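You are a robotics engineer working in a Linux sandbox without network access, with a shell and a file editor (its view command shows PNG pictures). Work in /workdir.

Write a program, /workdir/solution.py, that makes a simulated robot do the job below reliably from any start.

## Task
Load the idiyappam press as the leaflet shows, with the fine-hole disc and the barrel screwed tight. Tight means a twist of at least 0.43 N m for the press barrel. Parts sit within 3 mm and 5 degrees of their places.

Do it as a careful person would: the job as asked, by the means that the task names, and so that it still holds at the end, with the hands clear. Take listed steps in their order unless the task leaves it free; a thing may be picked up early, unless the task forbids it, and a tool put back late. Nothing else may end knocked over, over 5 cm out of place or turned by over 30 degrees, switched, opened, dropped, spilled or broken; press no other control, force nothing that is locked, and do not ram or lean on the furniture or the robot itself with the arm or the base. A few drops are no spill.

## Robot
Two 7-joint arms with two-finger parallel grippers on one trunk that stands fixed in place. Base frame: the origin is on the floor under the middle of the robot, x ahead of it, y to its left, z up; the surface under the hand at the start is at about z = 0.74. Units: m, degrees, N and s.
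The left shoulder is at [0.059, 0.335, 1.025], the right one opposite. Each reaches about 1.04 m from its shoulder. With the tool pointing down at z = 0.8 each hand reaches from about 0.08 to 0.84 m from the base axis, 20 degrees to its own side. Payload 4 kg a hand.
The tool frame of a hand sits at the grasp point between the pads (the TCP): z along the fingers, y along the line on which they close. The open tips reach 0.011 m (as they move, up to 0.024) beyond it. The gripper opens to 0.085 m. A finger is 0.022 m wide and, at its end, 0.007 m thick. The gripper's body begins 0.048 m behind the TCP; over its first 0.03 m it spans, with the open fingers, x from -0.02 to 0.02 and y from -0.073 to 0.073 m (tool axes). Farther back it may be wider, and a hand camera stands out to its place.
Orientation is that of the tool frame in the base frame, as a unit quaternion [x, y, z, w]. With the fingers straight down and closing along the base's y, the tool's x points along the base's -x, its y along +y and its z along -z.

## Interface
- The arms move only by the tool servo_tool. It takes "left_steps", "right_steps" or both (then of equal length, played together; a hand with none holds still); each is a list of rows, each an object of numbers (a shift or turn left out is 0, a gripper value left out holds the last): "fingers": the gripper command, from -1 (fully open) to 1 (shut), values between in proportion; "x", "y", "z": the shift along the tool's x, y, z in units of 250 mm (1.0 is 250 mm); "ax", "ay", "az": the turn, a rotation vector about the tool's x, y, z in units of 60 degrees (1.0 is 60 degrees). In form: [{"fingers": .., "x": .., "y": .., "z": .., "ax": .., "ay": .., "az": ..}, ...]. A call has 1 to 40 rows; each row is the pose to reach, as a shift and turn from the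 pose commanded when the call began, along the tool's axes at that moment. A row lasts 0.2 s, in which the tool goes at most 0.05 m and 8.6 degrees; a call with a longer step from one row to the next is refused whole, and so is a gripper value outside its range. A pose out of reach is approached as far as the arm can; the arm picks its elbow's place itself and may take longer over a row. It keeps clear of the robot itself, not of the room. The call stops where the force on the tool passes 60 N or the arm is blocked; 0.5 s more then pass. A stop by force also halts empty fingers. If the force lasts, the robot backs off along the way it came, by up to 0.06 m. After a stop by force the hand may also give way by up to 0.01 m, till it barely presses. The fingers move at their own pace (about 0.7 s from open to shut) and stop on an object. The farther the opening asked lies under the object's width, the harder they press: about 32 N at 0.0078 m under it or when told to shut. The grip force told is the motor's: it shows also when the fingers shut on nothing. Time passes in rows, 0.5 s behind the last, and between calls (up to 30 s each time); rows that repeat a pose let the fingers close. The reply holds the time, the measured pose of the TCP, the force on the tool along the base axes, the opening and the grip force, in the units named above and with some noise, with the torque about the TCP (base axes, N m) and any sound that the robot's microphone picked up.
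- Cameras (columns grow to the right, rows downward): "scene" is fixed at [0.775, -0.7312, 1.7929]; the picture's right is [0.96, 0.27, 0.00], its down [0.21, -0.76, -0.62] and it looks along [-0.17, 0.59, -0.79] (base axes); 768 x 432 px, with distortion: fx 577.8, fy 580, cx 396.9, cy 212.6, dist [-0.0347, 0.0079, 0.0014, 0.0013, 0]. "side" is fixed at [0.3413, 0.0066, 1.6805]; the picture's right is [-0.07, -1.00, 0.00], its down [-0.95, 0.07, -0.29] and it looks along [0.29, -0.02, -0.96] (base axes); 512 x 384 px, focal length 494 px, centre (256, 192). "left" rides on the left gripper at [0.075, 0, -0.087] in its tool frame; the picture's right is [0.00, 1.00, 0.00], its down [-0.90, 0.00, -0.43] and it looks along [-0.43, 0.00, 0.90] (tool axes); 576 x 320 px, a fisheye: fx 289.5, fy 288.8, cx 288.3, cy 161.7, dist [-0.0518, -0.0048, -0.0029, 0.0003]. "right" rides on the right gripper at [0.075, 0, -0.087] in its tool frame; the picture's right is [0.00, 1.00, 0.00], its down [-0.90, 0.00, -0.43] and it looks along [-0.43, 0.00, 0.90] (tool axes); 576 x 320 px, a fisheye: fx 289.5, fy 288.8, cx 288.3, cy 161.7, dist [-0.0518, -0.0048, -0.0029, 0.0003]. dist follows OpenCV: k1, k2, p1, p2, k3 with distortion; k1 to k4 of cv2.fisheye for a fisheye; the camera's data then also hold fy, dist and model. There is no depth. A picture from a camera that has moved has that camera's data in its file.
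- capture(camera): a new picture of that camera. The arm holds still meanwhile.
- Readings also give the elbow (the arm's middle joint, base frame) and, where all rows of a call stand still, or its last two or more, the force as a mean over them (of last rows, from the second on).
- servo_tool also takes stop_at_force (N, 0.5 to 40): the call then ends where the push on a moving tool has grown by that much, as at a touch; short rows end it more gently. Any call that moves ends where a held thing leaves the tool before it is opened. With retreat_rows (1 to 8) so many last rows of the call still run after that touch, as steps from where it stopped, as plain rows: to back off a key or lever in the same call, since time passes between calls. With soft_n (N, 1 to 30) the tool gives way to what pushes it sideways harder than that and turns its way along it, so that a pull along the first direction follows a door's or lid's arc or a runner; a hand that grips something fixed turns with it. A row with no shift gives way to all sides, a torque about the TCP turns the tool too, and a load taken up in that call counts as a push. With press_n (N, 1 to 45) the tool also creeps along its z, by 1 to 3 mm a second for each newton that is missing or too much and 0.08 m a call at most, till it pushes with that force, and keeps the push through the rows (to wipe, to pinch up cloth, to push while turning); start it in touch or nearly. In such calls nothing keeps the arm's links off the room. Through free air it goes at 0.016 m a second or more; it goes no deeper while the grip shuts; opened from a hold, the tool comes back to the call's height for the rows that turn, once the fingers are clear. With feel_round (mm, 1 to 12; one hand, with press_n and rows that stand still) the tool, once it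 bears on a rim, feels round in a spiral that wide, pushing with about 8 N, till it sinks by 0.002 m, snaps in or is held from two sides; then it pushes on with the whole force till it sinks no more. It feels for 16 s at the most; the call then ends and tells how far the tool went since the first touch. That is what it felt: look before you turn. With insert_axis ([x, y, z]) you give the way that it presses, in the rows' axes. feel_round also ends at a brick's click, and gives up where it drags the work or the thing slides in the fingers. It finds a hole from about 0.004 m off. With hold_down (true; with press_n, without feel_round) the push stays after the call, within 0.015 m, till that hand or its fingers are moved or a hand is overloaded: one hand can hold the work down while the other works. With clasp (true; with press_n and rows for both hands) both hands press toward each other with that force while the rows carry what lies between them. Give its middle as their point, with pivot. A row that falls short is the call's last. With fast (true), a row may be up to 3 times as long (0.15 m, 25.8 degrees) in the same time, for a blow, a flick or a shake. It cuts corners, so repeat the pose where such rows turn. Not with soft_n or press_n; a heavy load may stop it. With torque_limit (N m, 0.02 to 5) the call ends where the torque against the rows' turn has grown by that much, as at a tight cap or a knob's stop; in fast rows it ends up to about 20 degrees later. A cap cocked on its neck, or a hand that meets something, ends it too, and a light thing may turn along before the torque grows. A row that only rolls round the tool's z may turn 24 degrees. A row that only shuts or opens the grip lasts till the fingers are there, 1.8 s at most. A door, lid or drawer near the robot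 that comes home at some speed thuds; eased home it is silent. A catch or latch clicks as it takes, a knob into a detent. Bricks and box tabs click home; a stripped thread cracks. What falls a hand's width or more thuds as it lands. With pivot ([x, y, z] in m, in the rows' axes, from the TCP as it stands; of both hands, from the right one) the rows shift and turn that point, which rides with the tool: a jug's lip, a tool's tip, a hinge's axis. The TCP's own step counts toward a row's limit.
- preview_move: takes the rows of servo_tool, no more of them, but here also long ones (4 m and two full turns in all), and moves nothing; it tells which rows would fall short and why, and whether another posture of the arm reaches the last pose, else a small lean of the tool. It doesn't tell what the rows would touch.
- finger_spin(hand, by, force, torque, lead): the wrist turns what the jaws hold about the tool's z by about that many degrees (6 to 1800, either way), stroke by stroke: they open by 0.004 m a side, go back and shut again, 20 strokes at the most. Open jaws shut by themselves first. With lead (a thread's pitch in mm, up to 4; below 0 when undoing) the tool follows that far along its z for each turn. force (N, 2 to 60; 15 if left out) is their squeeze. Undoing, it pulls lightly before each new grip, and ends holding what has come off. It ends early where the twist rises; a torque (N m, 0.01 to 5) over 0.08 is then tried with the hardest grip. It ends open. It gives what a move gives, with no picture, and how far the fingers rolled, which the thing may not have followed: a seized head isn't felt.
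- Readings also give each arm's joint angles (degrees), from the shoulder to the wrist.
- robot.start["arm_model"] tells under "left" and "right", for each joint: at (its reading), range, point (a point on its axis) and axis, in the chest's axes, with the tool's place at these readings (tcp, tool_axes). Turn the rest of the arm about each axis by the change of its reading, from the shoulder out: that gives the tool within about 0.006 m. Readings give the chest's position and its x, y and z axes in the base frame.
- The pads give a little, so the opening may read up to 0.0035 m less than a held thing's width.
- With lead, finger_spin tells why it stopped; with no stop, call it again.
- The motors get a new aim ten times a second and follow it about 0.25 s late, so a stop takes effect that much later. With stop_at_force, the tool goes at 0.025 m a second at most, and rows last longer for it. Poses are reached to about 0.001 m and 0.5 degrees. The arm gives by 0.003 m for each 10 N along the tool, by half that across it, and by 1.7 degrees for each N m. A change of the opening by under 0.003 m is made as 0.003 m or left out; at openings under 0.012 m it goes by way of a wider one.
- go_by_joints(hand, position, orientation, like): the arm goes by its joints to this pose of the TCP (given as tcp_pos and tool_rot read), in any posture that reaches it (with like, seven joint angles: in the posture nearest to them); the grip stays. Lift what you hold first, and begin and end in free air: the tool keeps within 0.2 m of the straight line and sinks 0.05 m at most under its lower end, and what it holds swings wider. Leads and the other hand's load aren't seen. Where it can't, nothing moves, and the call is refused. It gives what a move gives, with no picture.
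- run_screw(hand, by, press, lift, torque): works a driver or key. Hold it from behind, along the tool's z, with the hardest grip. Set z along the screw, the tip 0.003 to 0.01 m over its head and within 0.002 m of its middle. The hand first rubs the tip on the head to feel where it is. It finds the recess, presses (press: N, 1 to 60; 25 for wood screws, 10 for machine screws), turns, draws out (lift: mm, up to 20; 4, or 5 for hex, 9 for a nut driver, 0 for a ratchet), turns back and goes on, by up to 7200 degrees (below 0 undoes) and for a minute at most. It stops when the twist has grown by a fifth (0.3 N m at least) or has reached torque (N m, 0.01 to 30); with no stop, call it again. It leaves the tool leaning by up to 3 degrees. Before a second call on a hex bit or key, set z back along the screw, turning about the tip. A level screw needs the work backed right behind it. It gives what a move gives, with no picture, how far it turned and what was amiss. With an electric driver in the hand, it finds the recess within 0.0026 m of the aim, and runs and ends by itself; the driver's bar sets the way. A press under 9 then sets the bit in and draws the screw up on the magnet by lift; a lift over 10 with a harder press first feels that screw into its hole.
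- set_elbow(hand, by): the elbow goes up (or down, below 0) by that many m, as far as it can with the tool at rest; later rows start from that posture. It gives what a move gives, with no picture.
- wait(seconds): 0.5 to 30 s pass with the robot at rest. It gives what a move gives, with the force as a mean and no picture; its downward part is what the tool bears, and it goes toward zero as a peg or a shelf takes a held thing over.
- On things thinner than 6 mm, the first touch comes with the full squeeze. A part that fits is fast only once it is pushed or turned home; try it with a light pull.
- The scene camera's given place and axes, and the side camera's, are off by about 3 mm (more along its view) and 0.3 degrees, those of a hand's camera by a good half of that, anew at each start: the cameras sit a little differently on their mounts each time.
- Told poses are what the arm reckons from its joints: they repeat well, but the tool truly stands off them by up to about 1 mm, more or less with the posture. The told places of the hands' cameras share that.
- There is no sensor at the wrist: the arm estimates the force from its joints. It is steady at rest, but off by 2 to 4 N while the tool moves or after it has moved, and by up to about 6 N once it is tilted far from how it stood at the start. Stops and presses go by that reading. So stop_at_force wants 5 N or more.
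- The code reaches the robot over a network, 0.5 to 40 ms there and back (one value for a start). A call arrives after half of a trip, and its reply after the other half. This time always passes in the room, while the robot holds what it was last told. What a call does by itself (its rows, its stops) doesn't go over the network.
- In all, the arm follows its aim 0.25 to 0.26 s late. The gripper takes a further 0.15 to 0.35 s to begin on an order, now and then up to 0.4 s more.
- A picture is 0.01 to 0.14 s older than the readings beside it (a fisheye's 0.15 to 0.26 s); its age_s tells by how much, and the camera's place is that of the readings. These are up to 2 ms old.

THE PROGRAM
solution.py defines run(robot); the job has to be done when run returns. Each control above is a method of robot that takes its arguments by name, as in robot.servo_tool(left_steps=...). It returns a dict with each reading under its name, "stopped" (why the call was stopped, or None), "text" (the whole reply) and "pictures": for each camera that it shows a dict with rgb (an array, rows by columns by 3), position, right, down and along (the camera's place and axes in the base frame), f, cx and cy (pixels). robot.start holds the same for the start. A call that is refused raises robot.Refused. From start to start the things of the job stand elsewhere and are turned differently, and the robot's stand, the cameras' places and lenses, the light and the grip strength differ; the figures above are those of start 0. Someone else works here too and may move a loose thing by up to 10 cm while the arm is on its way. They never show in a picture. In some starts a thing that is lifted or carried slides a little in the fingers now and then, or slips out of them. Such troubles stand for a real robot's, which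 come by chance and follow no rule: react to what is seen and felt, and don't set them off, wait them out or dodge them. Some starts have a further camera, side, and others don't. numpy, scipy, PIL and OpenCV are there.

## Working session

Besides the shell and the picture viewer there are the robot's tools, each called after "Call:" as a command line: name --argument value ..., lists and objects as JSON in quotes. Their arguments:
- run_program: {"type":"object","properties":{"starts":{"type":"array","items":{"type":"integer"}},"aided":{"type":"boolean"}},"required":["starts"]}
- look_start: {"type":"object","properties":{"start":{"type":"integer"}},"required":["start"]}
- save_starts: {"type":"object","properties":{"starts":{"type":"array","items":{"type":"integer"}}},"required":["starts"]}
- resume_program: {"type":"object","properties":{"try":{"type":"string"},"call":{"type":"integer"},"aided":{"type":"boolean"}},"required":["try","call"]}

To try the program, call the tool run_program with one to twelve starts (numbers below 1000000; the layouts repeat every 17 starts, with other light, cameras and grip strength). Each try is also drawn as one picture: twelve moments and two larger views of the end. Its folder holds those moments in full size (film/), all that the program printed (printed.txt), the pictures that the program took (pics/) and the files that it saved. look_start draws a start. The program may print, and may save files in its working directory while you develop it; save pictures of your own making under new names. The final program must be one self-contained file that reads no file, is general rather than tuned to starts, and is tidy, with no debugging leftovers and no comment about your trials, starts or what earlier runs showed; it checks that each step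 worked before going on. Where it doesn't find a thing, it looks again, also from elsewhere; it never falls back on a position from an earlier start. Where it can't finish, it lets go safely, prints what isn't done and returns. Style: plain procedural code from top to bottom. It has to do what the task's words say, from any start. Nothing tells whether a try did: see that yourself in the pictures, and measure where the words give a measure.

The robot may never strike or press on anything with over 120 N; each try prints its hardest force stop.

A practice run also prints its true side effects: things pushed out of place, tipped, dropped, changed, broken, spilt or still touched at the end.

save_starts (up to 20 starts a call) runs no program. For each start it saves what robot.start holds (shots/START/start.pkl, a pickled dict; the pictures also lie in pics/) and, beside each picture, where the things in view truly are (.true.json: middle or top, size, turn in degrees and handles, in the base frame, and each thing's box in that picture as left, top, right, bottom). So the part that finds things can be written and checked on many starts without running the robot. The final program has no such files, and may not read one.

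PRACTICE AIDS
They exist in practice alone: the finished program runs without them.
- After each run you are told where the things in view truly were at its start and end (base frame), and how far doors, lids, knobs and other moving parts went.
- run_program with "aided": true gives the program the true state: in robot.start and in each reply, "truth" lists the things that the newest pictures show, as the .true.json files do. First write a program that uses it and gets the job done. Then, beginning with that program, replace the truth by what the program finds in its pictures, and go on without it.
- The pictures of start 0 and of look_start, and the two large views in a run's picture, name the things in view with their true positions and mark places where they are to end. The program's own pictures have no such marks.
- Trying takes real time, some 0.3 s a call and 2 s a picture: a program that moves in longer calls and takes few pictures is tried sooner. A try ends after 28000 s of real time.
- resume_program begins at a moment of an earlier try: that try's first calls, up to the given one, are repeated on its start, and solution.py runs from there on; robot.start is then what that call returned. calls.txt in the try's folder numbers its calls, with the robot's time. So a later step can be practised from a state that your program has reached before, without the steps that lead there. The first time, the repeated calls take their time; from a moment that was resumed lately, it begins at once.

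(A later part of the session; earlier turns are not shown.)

Call:
run_program --starts '[1,2,3,4,6,16,0,7]' --aided true

```text
start 1: the program ran to its end; ended at 30 s after 35 calls; force stops 0; side effects: none; picture: runs/038_start1/film.png
truly, at the start (base frame, m): press ring middle [0.598, -0.039, 0.751], turned -112.0 degrees; fine-hole disc middle [0.551, 0.213, 0.757], turned -95.0 degrees; dough roll middle [0.561, -0.189, 0.77], turned -102.0 degrees; press plunger middle [0.65, -0.248, 0.795], turned -102.0 degrees; press barrel middle [0.656, 0.203, 0.791], turned -95.0 degrees; slot disc middle [0.545, 0.143, 0.757], turned -95.0 degrees; star disc middle [0.557, 0.282, 0.757], turned -95.0 degrees; blue tray middle [0.606, 0.208, 0.748], turned -95.0 degrees; green tray middle [0.606, -0.239, 0.745], turned -102.0 degrees; leaflet middle [0.856, -0.051, 0.873], turned -91.0 degrees
truly, at the end (base frame, m): press ring middle [0.598, -0.039, 0.751], turned -112.0 degrees; fine-hole disc middle [0.551, 0.213, 0.757], turned -95.0 degrees; dough roll middle [0.561, -0.189, 0.768], turned -102.0 degrees; press plunger middle [0.65, -0.248, 0.795], turned -102.0 degrees; press barrel middle [0.656, 0.203, 0.791], turned -95.0 degrees; green tray middle [0.606, -0.239, 0.745], turned -102.0 degrees; slot disc middle [0.545, 0.143, 0.757], turned -95.0 degrees; star disc middle [0.557, 0.282, 0.757], turned -95.0 degrees; blue tray middle [0.606, 0.208, 0.748], turned -95.0 degrees; leaflet middle [0.856, -0.051, 0.873], turned -91.0 degrees
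level 9 0.4 0.2 -0.5 0.9 2.1 1.7 1.4 2.3 3.6 3.4 4.0 4.2 5.2 6.1 6.9 7.0 8.0 8.3 8.8 9.2 9.1 0.8071 [ 0.561 -0.189  0.763]
END 30 s, 35 calls, 0 pictures

start 2: the program ran to its end; ended at 40 s after 45 calls; force stops 0; side effects: press dough broken; picture: runs/038_start2/film.png
truly, at the start (base frame, m): press ring middle [0.597, 0.052, 0.751], turned -105.0 degrees; fine-hole disc middle [0.566, 0.242, 0.757], turned -91.0 degrees; dough roll middle [0.559, -0.142, 0.77], turned -92.0 degrees; press plunger middle [0.657, -0.186, 0.795], turned -92.0 degrees; press barrel middle [0.671, 0.24, 0.791], turned -91.0 degrees; star disc middle [0.567, 0.312, 0.757], turned -91.0 degrees; blue tray middle [0.621, 0.241, 0.748], turned -91.0 degrees; slot disc middle [0.564, 0.172, 0.757], turned -91.0 degrees; green tray middle [0.612, -0.184, 0.745], turned -92.0 degrees
truly, at the end (base frame, m): press ring middle [0.597, 0.052, 0.751], turned -105.0 degrees; fine-hole disc middle [0.566, 0.242, 0.757], turned -91.0 degrees; dough roll middle [0.573, -0.211, 0.764], turned -93.0 degrees; press plunger middle [0.658, -0.186, 0.795], turned -92.0 degrees; press barrel middle [0.671, 0.24, 0.791], turned -91.0 degrees; green tray middle [0.613, -0.184, 0.745], turned -92.0 degrees; star disc middle [0.567, 0.312, 0.757], turned -91.0 degrees; blue tray middle [0.621, 0.241, 0.748], turned -91.0 degrees; slot disc middle [0.564, 0.172, 0.757], turned -91.0 degrees; leaflet middle [0.866, 0.045, 0.873], turned -94.0 degrees
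level 13 -0.7 -1.4 0.5 1.4 1.1 1.5 1.4 2.1 2.1 2.8 2.8 3.1 3.3 4.8 5.5 6.6 6.9 7.3 7.4 8.0 8.0 8.6 9.2 9.9 10.1 10.3 11.0 11.4 11.9 12.2 12.0 0.7995 [ 0.574 -0.211  0.76 ]
END 40 s, 45 calls, 0 pictures

start 3: the program ran to its end; ended at 53 s after 45 calls; force stops 0; side effects: press dough broken; picture: runs/038_start3/film.png
truly, at the start (base frame, m): press ring middle [0.652, -0.071, 0.751], turned -88.0 degrees; fine-hole disc middle [0.593, 0.16, 0.757], turned -88.0 degrees; dough roll middle [0.603, -0.259, 0.77], turned -95.0 degrees; press plunger middle [0.699, -0.308, 0.795], turned -95.0 degrees; press barrel middle [0.698, 0.163, 0.791], turned -88.0 degrees; star disc middle [0.59, 0.23, 0.757], turned -88.0 degrees; slot disc middle [0.595, 0.09, 0.757], turned -88.0 degrees; green tray middle [0.654, -0.304, 0.745], turned -95.0 degrees; blue tray middle [0.648, 0.162, 0.748], turned -88.0 degrees
truly, at the end (base frame, m): press ring middle [0.652, -0.071, 0.751], turned -88.0 degrees; fine-hole disc middle [0.593, 0.16, 0.757], turned -88.0 degrees; dough roll middle [0.603, -0.259, 0.764], turned -95.0 degrees; press plunger middle [0.7, -0.308, 0.795], turned -95.0 degrees; press barrel middle [0.698, 0.163, 0.791], turned -88.0 degrees; green tray middle [0.655, -0.304, 0.745], turned -95.0 degrees; star disc middle [0.59, 0.23, 0.757], turned -88.0 degrees; slot disc middle [0.595, 0.09, 0.757], turned -88.0 degrees; blue tray middle [0.648, 0.162, 0.748], turned -88.0 degrees; leaflet middle [0.928, -0.083, 0.873], turned -92.0 degrees
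level 18 -0.4 0.4 -0.6 1.2 1.0 1.7 1.6 2.0 2.9 3.3 3.7 4.0 4.7 5.2 5.8 6.7 6.8 7.2 7.1 7.8 8.1 8.3 8.8 9.1 9.3 10.1 11.0 10.9 11.0 11.7 11.5 0.7999 [ 0.604 -0.259  0.76 ]
END 53 s, 45 calls, 0 pictures

start 4: the program ran to its end; ended at 39 s after 46 calls; force stops 0; side effects: press dough broken; picture: runs/038_start4/film.png
truly, at the start (base frame, m): press ring middle [0.645, 0.004, 0.751], turned -89.0 degrees; fine-hole disc middle [0.602, 0.178, 0.757], turned -80.0 degrees; dough roll middle [0.603, -0.19, 0.77], turned -88.0 degrees; press plunger middle [0.704, -0.226, 0.795], turned -88.0 degrees; press barrel middle [0.705, 0.196, 0.791], turned -80.0 degrees; star disc middle [0.59, 0.247, 0.757], turned -80.0 degrees; slot disc middle [0.614, 0.109, 0.757], turned -80.0 degrees; blue tray middle [0.656, 0.187, 0.748], turned -80.0 degrees; green tray middle [0.659, -0.228, 0.745], turned -88.0 degrees
truly, at the end (base frame, m): press ring middle [0.645, 0.004, 0.751], turned -89.0 degrees; fine-hole disc middle [0.602, 0.178, 0.757], turned -80.0 degrees; dough roll middle [0.602, -0.19, 0.765], turned -88.0 degrees; press plunger middle [0.704, -0.226, 0.795], turned -88.0 degrees; press barrel middle [0.705, 0.196, 0.791], turned -80.0 degrees; green tray middle [0.659, -0.228, 0.745], turned -88.0 degrees; star disc middle [0.59, 0.247, 0.757], turned -80.0 degrees; slot disc middle [0.614, 0.109, 0.757], turned -80.0 degrees; blue tray middle [0.656, 0.187, 0.748], turned -80.0 degrees; leaflet middle [0.904, -0.029, 0.873], turned -88.0 degrees
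level 25 0.5 0.8 1.1 2.6 1.2 2.0 2.6 1.9 2.2 2.3 2.8 3.9 4.1 5.3 5.9 6.1 7.5 7.8 8.0 8.6 8.9 9.5 10.0 9.9 10.5 11.4 11.1 11.6 12.3 12.2 12.100000000000001 0.8002 [ 0.603 -0.19   0.76 ]
END 40 s, 46 calls, 0 pictures

start 6: the program ran to its end; ended at 201 s after 162 calls; force stops 0; side effects: none; picture: runs/038_start6/film.png
truly, at the start (base frame, m): press ring middle [0.711, -0.038, 0.751], turned -109.0 degrees; fine-hole disc middle [0.65, 0.216, 0.757], turned -105.0 degrees; dough roll middle [0.667, -0.18, 0.77], turned -93.0 degrees; press plunger middle [0.765, -0.226, 0.795], turned -93.0 degrees; press barrel middle [0.751, 0.189, 0.791], turned -105.0 degrees; slot disc middle [0.631, 0.148, 0.757], turned -105.0 degrees; star disc middle [0.668, 0.284, 0.757], turned -105.0 degrees; blue tray middle [0.703, 0.202, 0.748], turned -105.0 degrees; green tray middle [0.72, -0.224, 0.745], turned -93.0 degrees
truly, at the end (base frame, m): press ring middle [0.711, -0.038, 0.751], turned -109.0 degrees; fine-hole disc middle [0.65, 0.216, 0.757], turned -105.0 degrees; dough roll middle [0.667, -0.181, 0.77], turned -93.0 degrees; press plunger middle [0.765, -0.226, 0.795], turned -93.0 degrees; press barrel middle [0.751, 0.189, 0.791], turned -105.0 degrees; green tray middle [0.72, -0.224, 0.745], turned -93.0 degrees; slot disc middle [0.631, 0.148, 0.757], turned -105.0 degrees; star disc middle [0.668, 0.284, 0.757], turned -105.0 degrees; blue tray middle [0.703, 0.202, 0.748], turned -105.0 degrees; leaflet middle [0.981, 0.002, 0.873], turned -89.0 degrees
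z0.797 j0 34.3 F -0 -0 2 2 2 3 3 | 34.7:1.6 d28.0 t0 | 34.7:1.0 d28.4 t0 | 34.7:1.4 d28.4 t0
z0.787 j7 34.7 F 2 3 3 4 4 4 4 | 35.3:1.5 d16.6 t0 | 35.3:1.4 d16.0 t0 | 35.3:0.8 d16.4 t0
z0.787 j0 34.0 F 1 4 2 3 2 2 2 | 34.3:1.4 d16.9 t0 | 34.3:1.2 d16.8 t0 | 34.3:1.8 d17.0 t0
z0.781 j0 34.3 F 1 3 2 2 2 2 1 | 34.7:1.5 d11.2 t0 | 34.7:1.2 d11.3 t0 | 34.7:2.0 d11.4 t0
z0.787 j7 34.7 F 1 2 2 2 3 3 2 | 35.3:1.8 d17.1 t0 | 35.3:1.1 d16.2 t0 | 35.3:1.3 d16.8 t0
END 201 s, 162 calls, 0 pictures

start 16: the program ran to its end; ended at 158 s after 133 calls; force stops 0; side effects: press dough broken; picture: runs/038_start16/film.png
truly, at the start (base frame, m): press ring middle [0.568, 0.011, 0.751], turned -83.0 degrees; fine-hole disc middle [0.552, 0.23, 0.757], turned -87.0 degrees; dough roll middle [0.564, -0.14, 0.77], turned -93.0 degrees; press plunger middle [0.661, -0.186, 0.795], turned -93.0 degrees; press barrel middle [0.657, 0.236, 0.791], turned -87.0 degrees; slot disc middle [0.556, 0.16, 0.757], turned -87.0 degrees; star disc middle [0.549, 0.3, 0.757], turned -87.0 degrees; blue tray middle [0.607, 0.233, 0.748], turned -87.0 degrees; green tray middle [0.617, -0.183, 0.745], turned -93.0 degrees; leaflet middle [0.854, 0.028, 0.873], turned -92.0 degrees
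truly, at the end (base frame, m): press ring middle [0.568, 0.011, 0.751], turned -83.0 degrees; fine-hole disc middle [0.552, 0.23, 0.757], turned -87.0 degrees; dough roll middle [0.554, -0.146, 0.765], turned -91.0 degrees; press plunger middle [0.661, -0.186, 0.795], turned -93.0 degrees; press barrel middle [0.657, 0.236, 0.791], turned -87.0 degrees; green tray middle [0.617, -0.183, 0.745], turned -93.0 degrees; slot disc middle [0.556, 0.16, 0.757], turned -87.0 degrees; star disc middle [0.549, 0.3, 0.757], turned -87.0 degrees; blue tray middle [0.607, 0.233, 0.748], turned -87.0 degrees; leaflet middle [0.854, 0.028, 0.873], turned -92.0 degrees
z0.797 j0 33.6 F -0 1 3 4 6 8 9 | 34.6:2.1 d36.8 t7 | 33.9:0.7 d40.1 t1 | 33.9:1.2 d40.7 t1
z0.787 j0 33.9 F 0 1 2 2 2 2 2 | 34.9:2.2 d19.7 t1 | 34.9:1.8 d19.5 t0 | 34.9:1.6 d19.5 t0
z0.787 j0 33.6 F 0 3 4 4 3 2 3 | 34.6:2.6 d20.0 t1 | 33.9:2.1 d19.7 t0 | 33.9:2.2 d19.2 t0
z0.781 j0 33.9 F 0 3 2 2 2 2 2 | 34.9:1.9 d13.5 t0 | 34.9:1.3 d12.9 t0 | 34.9:1.1 d13.3 t0
z0.787 j0 33.6 F 0 1 4 6 8 10 12 | 34.6:2.9 d31.8 t17 | 34.9:3.2 d32.6 t21 | 33.9:2.1 d32.8 t27
END 158 s, 133 calls, 0 pictures

start 0: the program ran to its end; ended at 169 s after 141 calls; force stops 0; side effects: press dough broken; picture: runs/038_start0/film.png
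truly, at the start (base frame, m): press ring middle [0.661, 0.002, 0.751], turned -84.0 degrees; fine-hole disc middle [0.603, 0.219, 0.757], turned -95.0 degrees; dough roll middle [0.621, -0.192, 0.77], turned -91.0 degrees; press plunger middle [0.72, -0.233, 0.795], turned -91.0 degrees; press barrel middle [0.707, 0.21, 0.791], turned -95.0 degrees; star disc middle [0.609, 0.289, 0.757], turned -95.0 degrees; slot disc middle [0.597, 0.149, 0.757], turned -95.0 degrees; blue tray middle [0.657, 0.214, 0.748], turned -95.0 degrees; green tray middle [0.675, -0.232, 0.745], turned -91.0 degrees
truly, at the end (base frame, m): press ring middle [0.661, 0.002, 0.751], turned -84.0 degrees; fine-hole disc middle [0.603, 0.219, 0.757], turned -95.0 degrees; dough roll middle [0.601, -0.183, 0.762], turned -38.0 degrees; press plunger middle [0.721, -0.232, 0.795], turned -91.0 degrees; press barrel middle [0.707, 0.21, 0.791], turned -95.0 degrees; green tray middle [0.676, -0.232, 0.745], turned -91.0 degrees; star disc middle [0.609, 0.289, 0.757], turned -95.0 degrees; slot disc middle [0.597, 0.149, 0.757], turned -95.0 degrees; leaflet middle [0.918, -0.028, 0.873], turned -91.0 degrees; blue tray middle [0.657, 0.214, 0.748], turned -95.0 degrees
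z0.797 j0 33.2 F 0 0 2 4 5 7 8 | 34.0:2.4 d36.8 t5 | 33.6:1.5 d41.2 t2 | 34.0:1.6 d39.7 t19
z0.787 j1 32.8 F 0 2 5 8 12 13 16 | 34.4:5.2 d34.6 t2 | 33.2:1.8 d36.3 t1 | 33.6:2.2 d36.5 t2
z0.787 j1 32.8 F -0 1 0 4 7 11 14 | 33.6:2.9 d33.4 t9 | 32.8:0.8 d36.2 t4 | 33.2:0.6 d37.3 t1
z0.781 j1 32.8 F 2 2 2 6 10 14 17 | 34.0:3.7 d30.4 t10 | 32.8:0.1 d33.0 t8 | 33.2:0.7 d33.5 t7
z0.787 j1 32.8 F 1 0 0 -0 1 4 8 | 33.2:1.2 d33.6 t2 | 32.8:0.5 d38.0 t1 | 32.8:0.5 d38.7 t1
END 169 s, 141 calls, 0 pictures

start 7: the program ran to its end; ended at 241 s after 189 calls; force stops 0; side effects: press dough broken; picture: runs/038_start7/film.png
truly, at the start (base frame, m): press ring middle [0.577, -0.037, 0.751], turned -115.0 degrees; fine-hole disc middle [0.556, 0.187, 0.757], turned -87.0 degrees; dough roll middle [0.564, -0.188, 0.77], turned -100.0 degrees; press plunger middle [0.656, -0.244, 0.795], turned -100.0 degrees; press barrel middle [0.66, 0.192, 0.791], turned -87.0 degrees; slot disc middle [0.559, 0.117, 0.757], turned -87.0 degrees; star disc middle [0.552, 0.257, 0.757], turned -87.0 degrees; blue tray middle [0.611, 0.19, 0.748], turned -87.0 degrees; green tray middle [0.612, -0.237, 0.745], turned -100.0 degrees
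truly, at the end (base frame, m): press ring middle [0.577, -0.037, 0.751], turned -115.0 degrees; fine-hole disc middle [0.556, 0.187, 0.757], turned -87.0 degrees; dough roll middle [0.554, -0.189, 0.762], turned -68.0 degrees; press plunger middle [0.657, -0.244, 0.795], turned -100.0 degrees; press barrel middle [0.66, 0.192, 0.791], turned -87.0 degrees; green tray middle [0.613, -0.237, 0.745], turned -100.0 degrees; slot disc middle [0.559, 0.117, 0.757], turned -87.0 degrees; star disc middle [0.552, 0.257, 0.757], turned -87.0 degrees; leaflet middle [0.87, -0.032, 0.873], turned -91.0 degrees; blue tray middle [0.611, 0.19, 0.748], turned -87.0 degrees
z0.797 j7 33.3 F 0 1 2 3 6 9 10 | 34.0:2.0 d39.7 t1 | 33.6:0.6 d43.1 t1 | 33.6:1.3 d40.7 t12
    76.9 R experiment [ 0.56  -0.19   0.799] [-30.   0.   0.] err [-2.6  1.4  2.3] [0.1 0.1 0.2] gap 0.0333 2.6 F [-1.4, -0.4, 1.9] Mz -0.01 E [ 0.37 -0.35  1.31] [ -3  49 -33  89  31  51 110]  STOP stopped in row 2 (right hand): the held thing left the tool; the commanded pose is now the measured one 
z0.787 j0 32.5 F -0 2 4 7 13 16 20 | 34.8:7.2 d35.2 t1 | 33.3:2.4 d36.3 t2 | 33.3:2.4 d35.6 t11
z0.787 j7 31.5 F 1 1 0 3 7 12 16 | 32.9:2.7 d35.6 t1 | 32.5:2.4 d37.4 t1 | 32.9:2.8 d37.1 t1
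z0.781 j7 31.5 F 1 1 2 4 10 15 18 | 32.9:3.9 d34.6 t1 | 31.9:0.9 d35.4 t1 | 31.9:0.9 d35.8 t1
z0.787 j7 31.5 F 1 1 1 0 3 6 11 | 32.5:1.4 d34.4 t2 | 31.5:0.0 d37.2 t1 | 31.5:0.8 d38.1 t1
END 241 s, 189 calls, 0 pictures
```

```bash
cd /workdir; wc -l dev/src/*.py; cat dev/build.sh; cat dev/src/motion.py
```

```text
  183 dev/src/aided1.py
  179 dev/src/aided2.py
   43 dev/src/exp.py
   49 dev/src/hooks.py
  100 dev/src/hooks2.py
  621 dev/src/job.py
  135 dev/src/motion.py
  191 dev/src/vision.py
 1501 total
#!/bin/bash
cd /workdir/dev/src; cat motion.py vision.py job.py hooks2.py $@ > /workdir/solution.py; python -m pyflakes /workdir/solution.py 2>/dev/null | head; python -c "exec(open('/workdir/solution.py').read())"
import numpy as np
import cv2
from scipy.spatial.transform import Rotation

DOWN = np.diag([-1.0, 1.0, -1.0])
SHOULDER = {'left': np.array([0.059, 0.335, 1.025]), 'right': np.array([0.059, -0.335, 1.025])}
SIDE = {'left': 1, 'right': -1}
WRIST_TO_TCP = 0.3095
REACH = 0.722
OPEN = 0.085
now = {'aim': {}}


def heading(degrees):
    return np.array([np.cos(np.radians(degrees)), np.sin(np.radians(degrees))])


def bearing(v):
    return np.degrees(np.arctan2(v[1], v[0]))


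def nearest(angle, wanted, period=360.0):
    return wanted + (angle - wanted + period / 2) % period - period / 2


def pose_of(xy, z, yaw, lean=(0.0, 0.0)):
    return np.array([xy[0], xy[1], z, yaw, lean[0], lean[1]], float)


def axes_of(pose):
    lean = Rotation.from_rotvec([pose[5], -pose[4], 0.0], degrees=True)
    return (lean * Rotation.from_euler('z', pose[3], degrees=True)).as_matrix() @ DOWN


def reading(hand, name):
    return np.array(now['reply'][hand + '_' + name], float)


def measured(hand):
    axes = Rotation.from_quat(reading(hand, 'tool_rot')).as_matrix()
    out = axes[:2, 2]
    lean = np.degrees(np.arctan2(np.linalg.norm(out), -axes[2, 2])) * out / (np.linalg.norm(out) + 1e-12)
    flat = axes_of(pose_of((0, 0), 0, 0, lean)) @ DOWN
    yaw = bearing((flat.T @ axes @ DOWN)[:2, 0])
    place = reading(hand, 'tcp_pos')
    return pose_of(place, place[2], nearest(yaw, now['aim'][hand][3]), lean)


def tip_length(gap):
    return np.sqrt(0.057 ** 2 - (gap / 2 - 0.0055) ** 2) - 0.0324


def in_reach(hand, pose, way=None):
    pose = pose.copy()
    out = pose[:2] - SHOULDER[hand][:2]
    way = out / np.linalg.norm(out) if way is None else way * np.sign(way @ out)
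    for _ in range(70):
        if np.linalg.norm(pose[:3] - WRIST_TO_TCP * axes_of(pose)[:, 2] - SHOULDER[hand]) < REACH:
            break
        pose[4:] += 0.5 * way
    return pose


def play(hand, poses, gap=None, **options):
    start = now['aim'][hand]
    back = axes_of(start).T
    rows = []
    for pose in poses:
        if np.allclose(pose[4:], start[4:]):
            turn = np.array([0.0, 0.0, start[3] - pose[3]])
        else:
            turn = Rotation.from_matrix(back @ axes_of(pose)).as_rotvec(degrees=True)
        values = np.r_[back @ (pose[:3] - start[:3]) / 0.25, turn / 60]
        rows.append(dict(zip(('x', 'y', 'z', 'ax', 'ay', 'az'), values.tolist())))
        if gap is not None:
            rows[-1]['fingers'] = float(np.clip(1 - 2 * gap / OPEN, -1, 1))
    now['reply'] = now['robot'].servo_tool(**{hand + '_steps': rows}, **options)
    now['aim'][hand] = poses[-1].copy()
    if now['reply']['stopped']:
        now['aim'][hand] = measured(hand)
    return not now['reply']['stopped']


def glide(hand, goal, speed=0.2, gap=None, spin=40.0, **options):
    start = now['aim'][hand].copy()
    change = goal - start
    if not np.allclose(change[[0, 1, 2, 4, 5]], 0):
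        spin = min(spin, 40.0)
    seconds = max(np.linalg.norm(change[:3]) / speed, (abs(change[3]) + np.linalg.norm(change[4:])) / spin)
    count = max(1, int(np.ceil(seconds / 0.2)))
    poses = [start + change * (i + 1) / count for i in range(count)] + [goal]
    most = 40 if np.allclose(change[4:], 0) else 20
    for first in range(0, len(poses), most):
        if not play(hand, poses[first:first + most], gap, **options):
            return False
    return True


def move(hand, goal, speed=0.2, gap=None, **options):
    for _ in range(3):
        if not glide(hand, goal, speed, gap, **options):
            return False
        actual = measured(hand)
        if np.linalg.norm((actual - goal)[:3]) < 0.0016 and np.abs(actual - goal)[3:].max() < 1.2:
            return True
        now['aim'][hand] = actual
    return np.linalg.norm((actual - goal)[:3]) < 0.004


def shifted(hand, dz=0.0, dyaw=0.0):
    return now['aim'][hand] + [0, 0, dz, dyaw, 0, 0]


def fingers(hand, gap):
    play(hand, [now['aim'][hand]] * 3, gap)
    return float(reading(hand, 'finger_gap'))


def rest(seconds=0.5):
    now['reply'] = now['robot'].wait(seconds=seconds)


def tuck_elbow(hand):
    """Bring the elbow back up where turning the wrist has swung it out."""
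    out = now['aim'][hand][:2] - SHOULDER[hand][:2]
    if (reading(hand, 'elbow') - SHOULDER[hand])[:2] @ heading(bearing(out) + 90 * SIDE[hand]) > 0.08:
        now['reply'] = now['robot'].set_elbow(hand=hand, by=0.3)


def take_posture(hand, pose, like=(-13, 31, -49, 82, 23, 79, 143)):
    now['reply'] = now['robot'].go_by_joints(
        hand=hand, position=pose[:3].tolist(), like=list(like),
        orientation=Rotation.from_matrix(axes_of(pose)).as_quat().tolist())
    now['aim'][hand] = pose.copy()
    now['aim'][hand] = measured(hand)
```

```bash
cd /workdir; cat dev/src/vision.py
```

```text
TABLE = 0.74
UP = np.array([0.0, 0.0, 1.0])
SHAPE = {
    'ring': dict(height=0.022, top=(0.0283, 0.0108), side=0.0284, foot=(0.0283, -0.0096), bore=0.0254),
    'disc': dict(height=0.002, top=(0.0246, 0.001), side=0.0245, foot=(0.0242, -0.001)),
    'barrel': dict(height=0.095, top=(0.0256, 0.0475), side=0.025, foot=(0.0252, -0.045), bore=0.0225, handle=0.034),
    'dough': dict(height=0.052, top=(0.0178, 0.024), side=0.0182, foot=(0.0178, -0.022)),
    'plunger': dict(height=0.102, top=(0.0214, 0.051), side=0.0207, foot=(0.0205, -0.0503), handle=0.0399),
}
SHAPE['press'] = dict(SHAPE['barrel'], foot=(0.0283, -0.054))
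HIDDEN, SHARP, FAINT = 0, 1, 2
GOLD, WHITE, LIGHT, CLEAR = 0, 1, 2, 3


def unit(v):
    return v / (np.linalg.norm(v, axis=-1, keepdims=True) + 1e-12)


def turned(yaw):
    return Rotation.from_rotvec(np.multiply.outer(yaw, UP), degrees=True).as_matrix()


def circle(radius, z, count):
    angle = np.arange(count) * 2 * np.pi / count
    return np.stack([radius * np.cos(angle), radius * np.sin(angle), z + 0 * angle], -1)


def project(picture, points):
    x, y, z = np.moveaxis((points - picture['position']) @ picture['axes'], -1, 0)
    radius = np.hypot(x, y) + 1e-12
    angle = np.arctan2(radius, z)
    scale = angle * np.polyval(np.r_[picture['dist'][::-1], 1.0], angle ** 2) / radius
    return picture['f'] * x * scale + picture['cx'] - 0.5, picture['fy'] * y * scale + picture['cy'] - 0.5


def colours_at(picture, points):
    u, v = (w.reshape(-1, w.shape[-1]).astype(np.float32) for w in project(picture, points))
    rows = [cv2.remap(picture['colours'], u[i:i + 30000], v[i:i + 30000], cv2.INTER_LINEAR,
                      borderMode=cv2.BORDER_REPLICATE) for i in range(0, len(u), 30000)]
    return np.concatenate(rows).reshape(points.shape[:-1] + (4,))


def prepare(picture, table_colour, tool, gap):
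    log = np.log(cv2.GaussianBlur(picture['rgb'] * (128 / table_colour), (0, 0), 0.7) + 15)
    red, green, blue = np.moveaxis(log, -1, 0)
    clear = np.zeros(red.shape, np.uint8)
    cv2.circle(clear, (int(picture['cx']), int(picture['cy'])), 280, 1, -1)
    clear[:2] = clear[-2:] = 0
    tip = tip_length(gap)
    for side in (-1, 1):
        for x, y, z in (((-0.011, 0.011), (0.0, 0.009), (-0.05, 0.0)), ((-0.018, 0.018), (0.002, 0.04), (-0.09, -0.047))):
            box = np.array([[a, side * (gap / 2 + b), tip + c] for a in x for b in y for c in z])
            corners = np.stack(project(picture, tool[:3] + box @ axes_of(tool).T), -1)
            cv2.fillConvexPoly(clear, cv2.convexHull(corners.round().astype(np.int32)), 0)
    white = 2 * (red + blue) - 4 * green - 2 * np.maximum(np.abs(red - blue) - 0.2, 0)
    picture['colours'] = np.dstack([red - blue, np.maximum(white, -0.5), log.mean(-1), clear]).astype(np.float32)
    return picture


def end_edge(radius, z, side, eye):
    radial = circle(1.0, 0.0, 48)
    faces_seen = (eye @ radial.T > radius) * 1 + (side * (eye[..., 2:] - z) > 0)
    return [radius * radial + z * UP, np.cross(UP, radial), radial + side * UP, faces_seen]


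def side_edges(radius, low, high, eye, count, kind):
    distance = np.hypot(eye[..., :1], eye[..., 1:2])
    spread = np.arccos(np.minimum(1, radius / distance)) * np.repeat([-1, 1], count)
    angle = np.arctan2(eye[..., 1:2], eye[..., :1]) + spread
    radial = np.stack([np.cos(angle), np.sin(angle), 0 * angle], -1)
    heights = np.tile(np.linspace(low, high, count + 2)[1:-1], 2)
    return [radius * radial + heights[:, None] * UP, UP, radial, np.where(spread != 0, kind, HIDDEN)]


def outline(part, centre, axes, eye, handles=True):
    shape = SHAPE[part]
    local_eye = np.einsum('...j,...jk->...k', eye - centre, axes)
    mirror = 'handle' in shape
    top, foot = end_edge(*shape['top'], 1, local_eye), end_edge(*shape['foot'], -1, local_eye)
    if mirror:
        top[3] = np.minimum(top[3], SHARP)
    if part == 'plunger':
        foot[3] = np.where(foot[3], FAINT, HIDDEN)
    edges = [top, foot, side_edges(shape['side'], shape['foot'][1], shape['top'][1], local_eye,
                                   int(shape['height'] / 0.0061), FAINT if mirror else SHARP)]
    if 'bore' in shape:
        edges.append(end_edge(shape['bore'], shape['top'][1], 1, local_eye)[:3] + [np.full(48, FAINT)])
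    if mirror and handles:
        for side in (-1, 1):
            frame, root = np.array([[0.0, side, 0], [0, 0, 1], [side, 0, 0]]), shape['handle'] * UP
            points, tangent, outward, kind = side_edges(0.0059, 0.04, 0.069, (local_eye - root) @ frame.T, 10, SHARP)
            edges.append([points @ frame + root, tangent @ frame, outward @ frame, kind])
    sizes = [local_eye.shape[:-1] + edge[3].shape[-1:] for edge in edges]
    points, tangent, outward = (np.concatenate([np.broadcast_to(edge[i], size + (3,)) for edge, size in zip(edges, sizes)], -2)
                                @ np.swapaxes(axes, -1, -2) for i in range(3))
    kind = np.concatenate([np.broadcast_to(edge[3], size) for edge, size in zip(edges, sizes)], -1)
    points = points + centre[..., None, :]
    across = unit(np.cross(tangent, points - eye))
    across *= np.sign(np.sum(across * outward, -1, keepdims=True))
    return points, across, kind, np.linalg.norm(points - eye, axis=-1)


def tint(part):
    return WHITE if part == 'dough' else GOLD


def match(pictures, part, centres, axes, handles=True):
    total, seen = 0.0, 0.0
    for picture in pictures:
        points, across, kind, distance = outline(part, centres, axes, picture['position'], handles)
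        step = across * np.maximum(2.2 * distance / picture['f'], 0.0025 if part == 'dough' else 0.001)[..., None]
        inside, outside = colours_at(picture, points - step), colours_at(picture, points + step)
        share = (kind == SHARP) * (outside[..., CLEAR] > 0.5) / np.sum(kind == SHARP, -1, keepdims=True)
        contrast = np.clip((inside - outside)[..., tint(part)] / 0.4, -0.5, 1)
        total = total + np.sum(share * contrast, -1) * face_fits(picture, part, centres, axes)
        seen = seen + np.sum(share, -1)
    return total / np.maximum(seen, min(1.5, 0.7 * len(pictures)))


def face_fits(picture, part, centres, axes):
    if 'handle' not in SHAPE[part] or np.min(axes[..., 2, 2]) < 0.7:
        return 1.0
    radius, z = SHAPE[part]['top']
    middle, rim = (np.median(colours_at(picture, centres[..., None, :] + circle(r, z, 12) @ np.swapaxes(axes, -1, -2))[..., LIGHT], -1)
                   for r in (0.4 * radius, 0.94 * radius))
    hollow = np.clip((rim - middle - 0.1) / 0.3, 0, 1)
    return 1 - 0.4 * (hollow if part == 'plunger' else 1 - hollow)


def fine_holes(picture, centre, axes):
    points = np.array([circle(radius, 0.001, 120) for radius in np.linspace(0.008, 0.017, 19)])
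    values = colours_at(picture, centre + points @ axes.T)
    dots = cv2.morphologyEx(values[..., LIGHT].copy(), cv2.MORPH_BLACKHAT, np.ones((9, 13), np.uint8)) * values[..., CLEAR]
    distance = np.linalg.norm(centre - picture['position'])
    return np.sort(dots.reshape(19, 8, 15).max((0, 2)))[2] * (distance / 0.2) ** 2


def search(pictures, part, stances, around, reach, step=0.003):
    offsets = np.stack(np.meshgrid(*[np.arange(-reach, reach, step)] * 2), -1).reshape(-1, 2)
    places = around[:2] + offsets[np.linalg.norm(offsets, axis=1) < reach]
    places = places[(places[:, 0] > 0.3) & (places[:, 0] < 0.88)]
    radius, top = SHAPE[part]['top']
    spins = turned(np.arange(0, 180, 3) if 'handle' in SHAPE[part] else np.zeros(1))
    found = []
    for z, axes in stances:
        grid = np.c_[places, np.full(len(places), z)]
        rim = grid[:, None] + circle(0.9 * radius, top - 0.001, 12) @ axes.T
        likely = np.zeros(len(grid), bool)
        for picture in pictures:
            values = colours_at(picture, rim)
            likely |= np.sum((values[..., tint(part)] > 0.3) & (values[..., CLEAR] > 0.5), 1) >= 7
        grid = grid[likely]
        score = match(pictures, part, grid, axes, handles=False) if len(grid) else np.zeros(1)
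        for _ in range(6):
            if score.max() < 0.3:
                break
            centre = grid[score.argmax()]
            score[np.linalg.norm(grid - centre, axis=1) < 0.012] = 0
            scores = match(pictures, part, np.tile(centre, (len(spins), 1)), axes @ spins)
            found.append((scores.max(), centre, axes @ spins[scores.argmax()]))
    return sorted(found, key=lambda item: -item[0])


def slack(shift, turn=(0, 0, 0), frame=np.eye(3)):
    return np.kron(np.eye(2), frame) * np.r_[shift, turn]


def fit(pictures, part, centre, axes, freedom, widths=(5, 4, 3, 2, 1.5, 1.2, 1.2)):
    offsets = np.arange(-12, 12.1, 0.5)
    places = (offsets[1:] + offsets[:-1]) / 2
    start_centre, start_axes, amounts = centre, axes, np.zeros(6)
    for width in np.maximum(widths, 4 if part == 'dough' else 0):
        stiffness, pull = np.eye(6), -amounts
        for picture in pictures:
            points, across, kind, distance = outline(part, centre, axes, picture['position'])
            pixel = distance[:, None] / picture['f']
            values = colours_at(picture, points[:, None] + (across * pixel)[:, None] * offsets[:, None])
            steps = 2 * (values[:, :-1] - values[:, 1:])
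            colour = np.where(kind[:, None] == SHARP, np.maximum(steps[..., tint(part)], 0), 0.5 * steps[..., tint(part)])
            near = (colour ** 2 + 0.5 * steps[..., LIGHT] ** 2) * np.exp(-0.5 * (places / width) ** 2)
            found = near @ places / (near.sum(1) + 1e-9)
            weight = near.max(1) / (near.max(1) + 0.08 ** 2) / (1 + (2 * found / width) ** 2)
            weight *= np.choose(kind, [0, 1, 0.5]) * values[:, len(offsets) // 2, CLEAR]
            lever = np.hstack([across, np.radians(np.cross(points - centre, across))]) / pixel @ freedom
            stiffness = stiffness + (lever.T * weight) @ lever
            pull = pull + (lever.T * weight) @ found
        amounts = amounts + np.linalg.solve(stiffness, pull)
        centre = start_centre + freedom[:3] @ amounts
        axes = Rotation.from_rotvec(freedom[3:] @ amounts, degrees=True).as_matrix() @ start_axes
    return centre, axes
```

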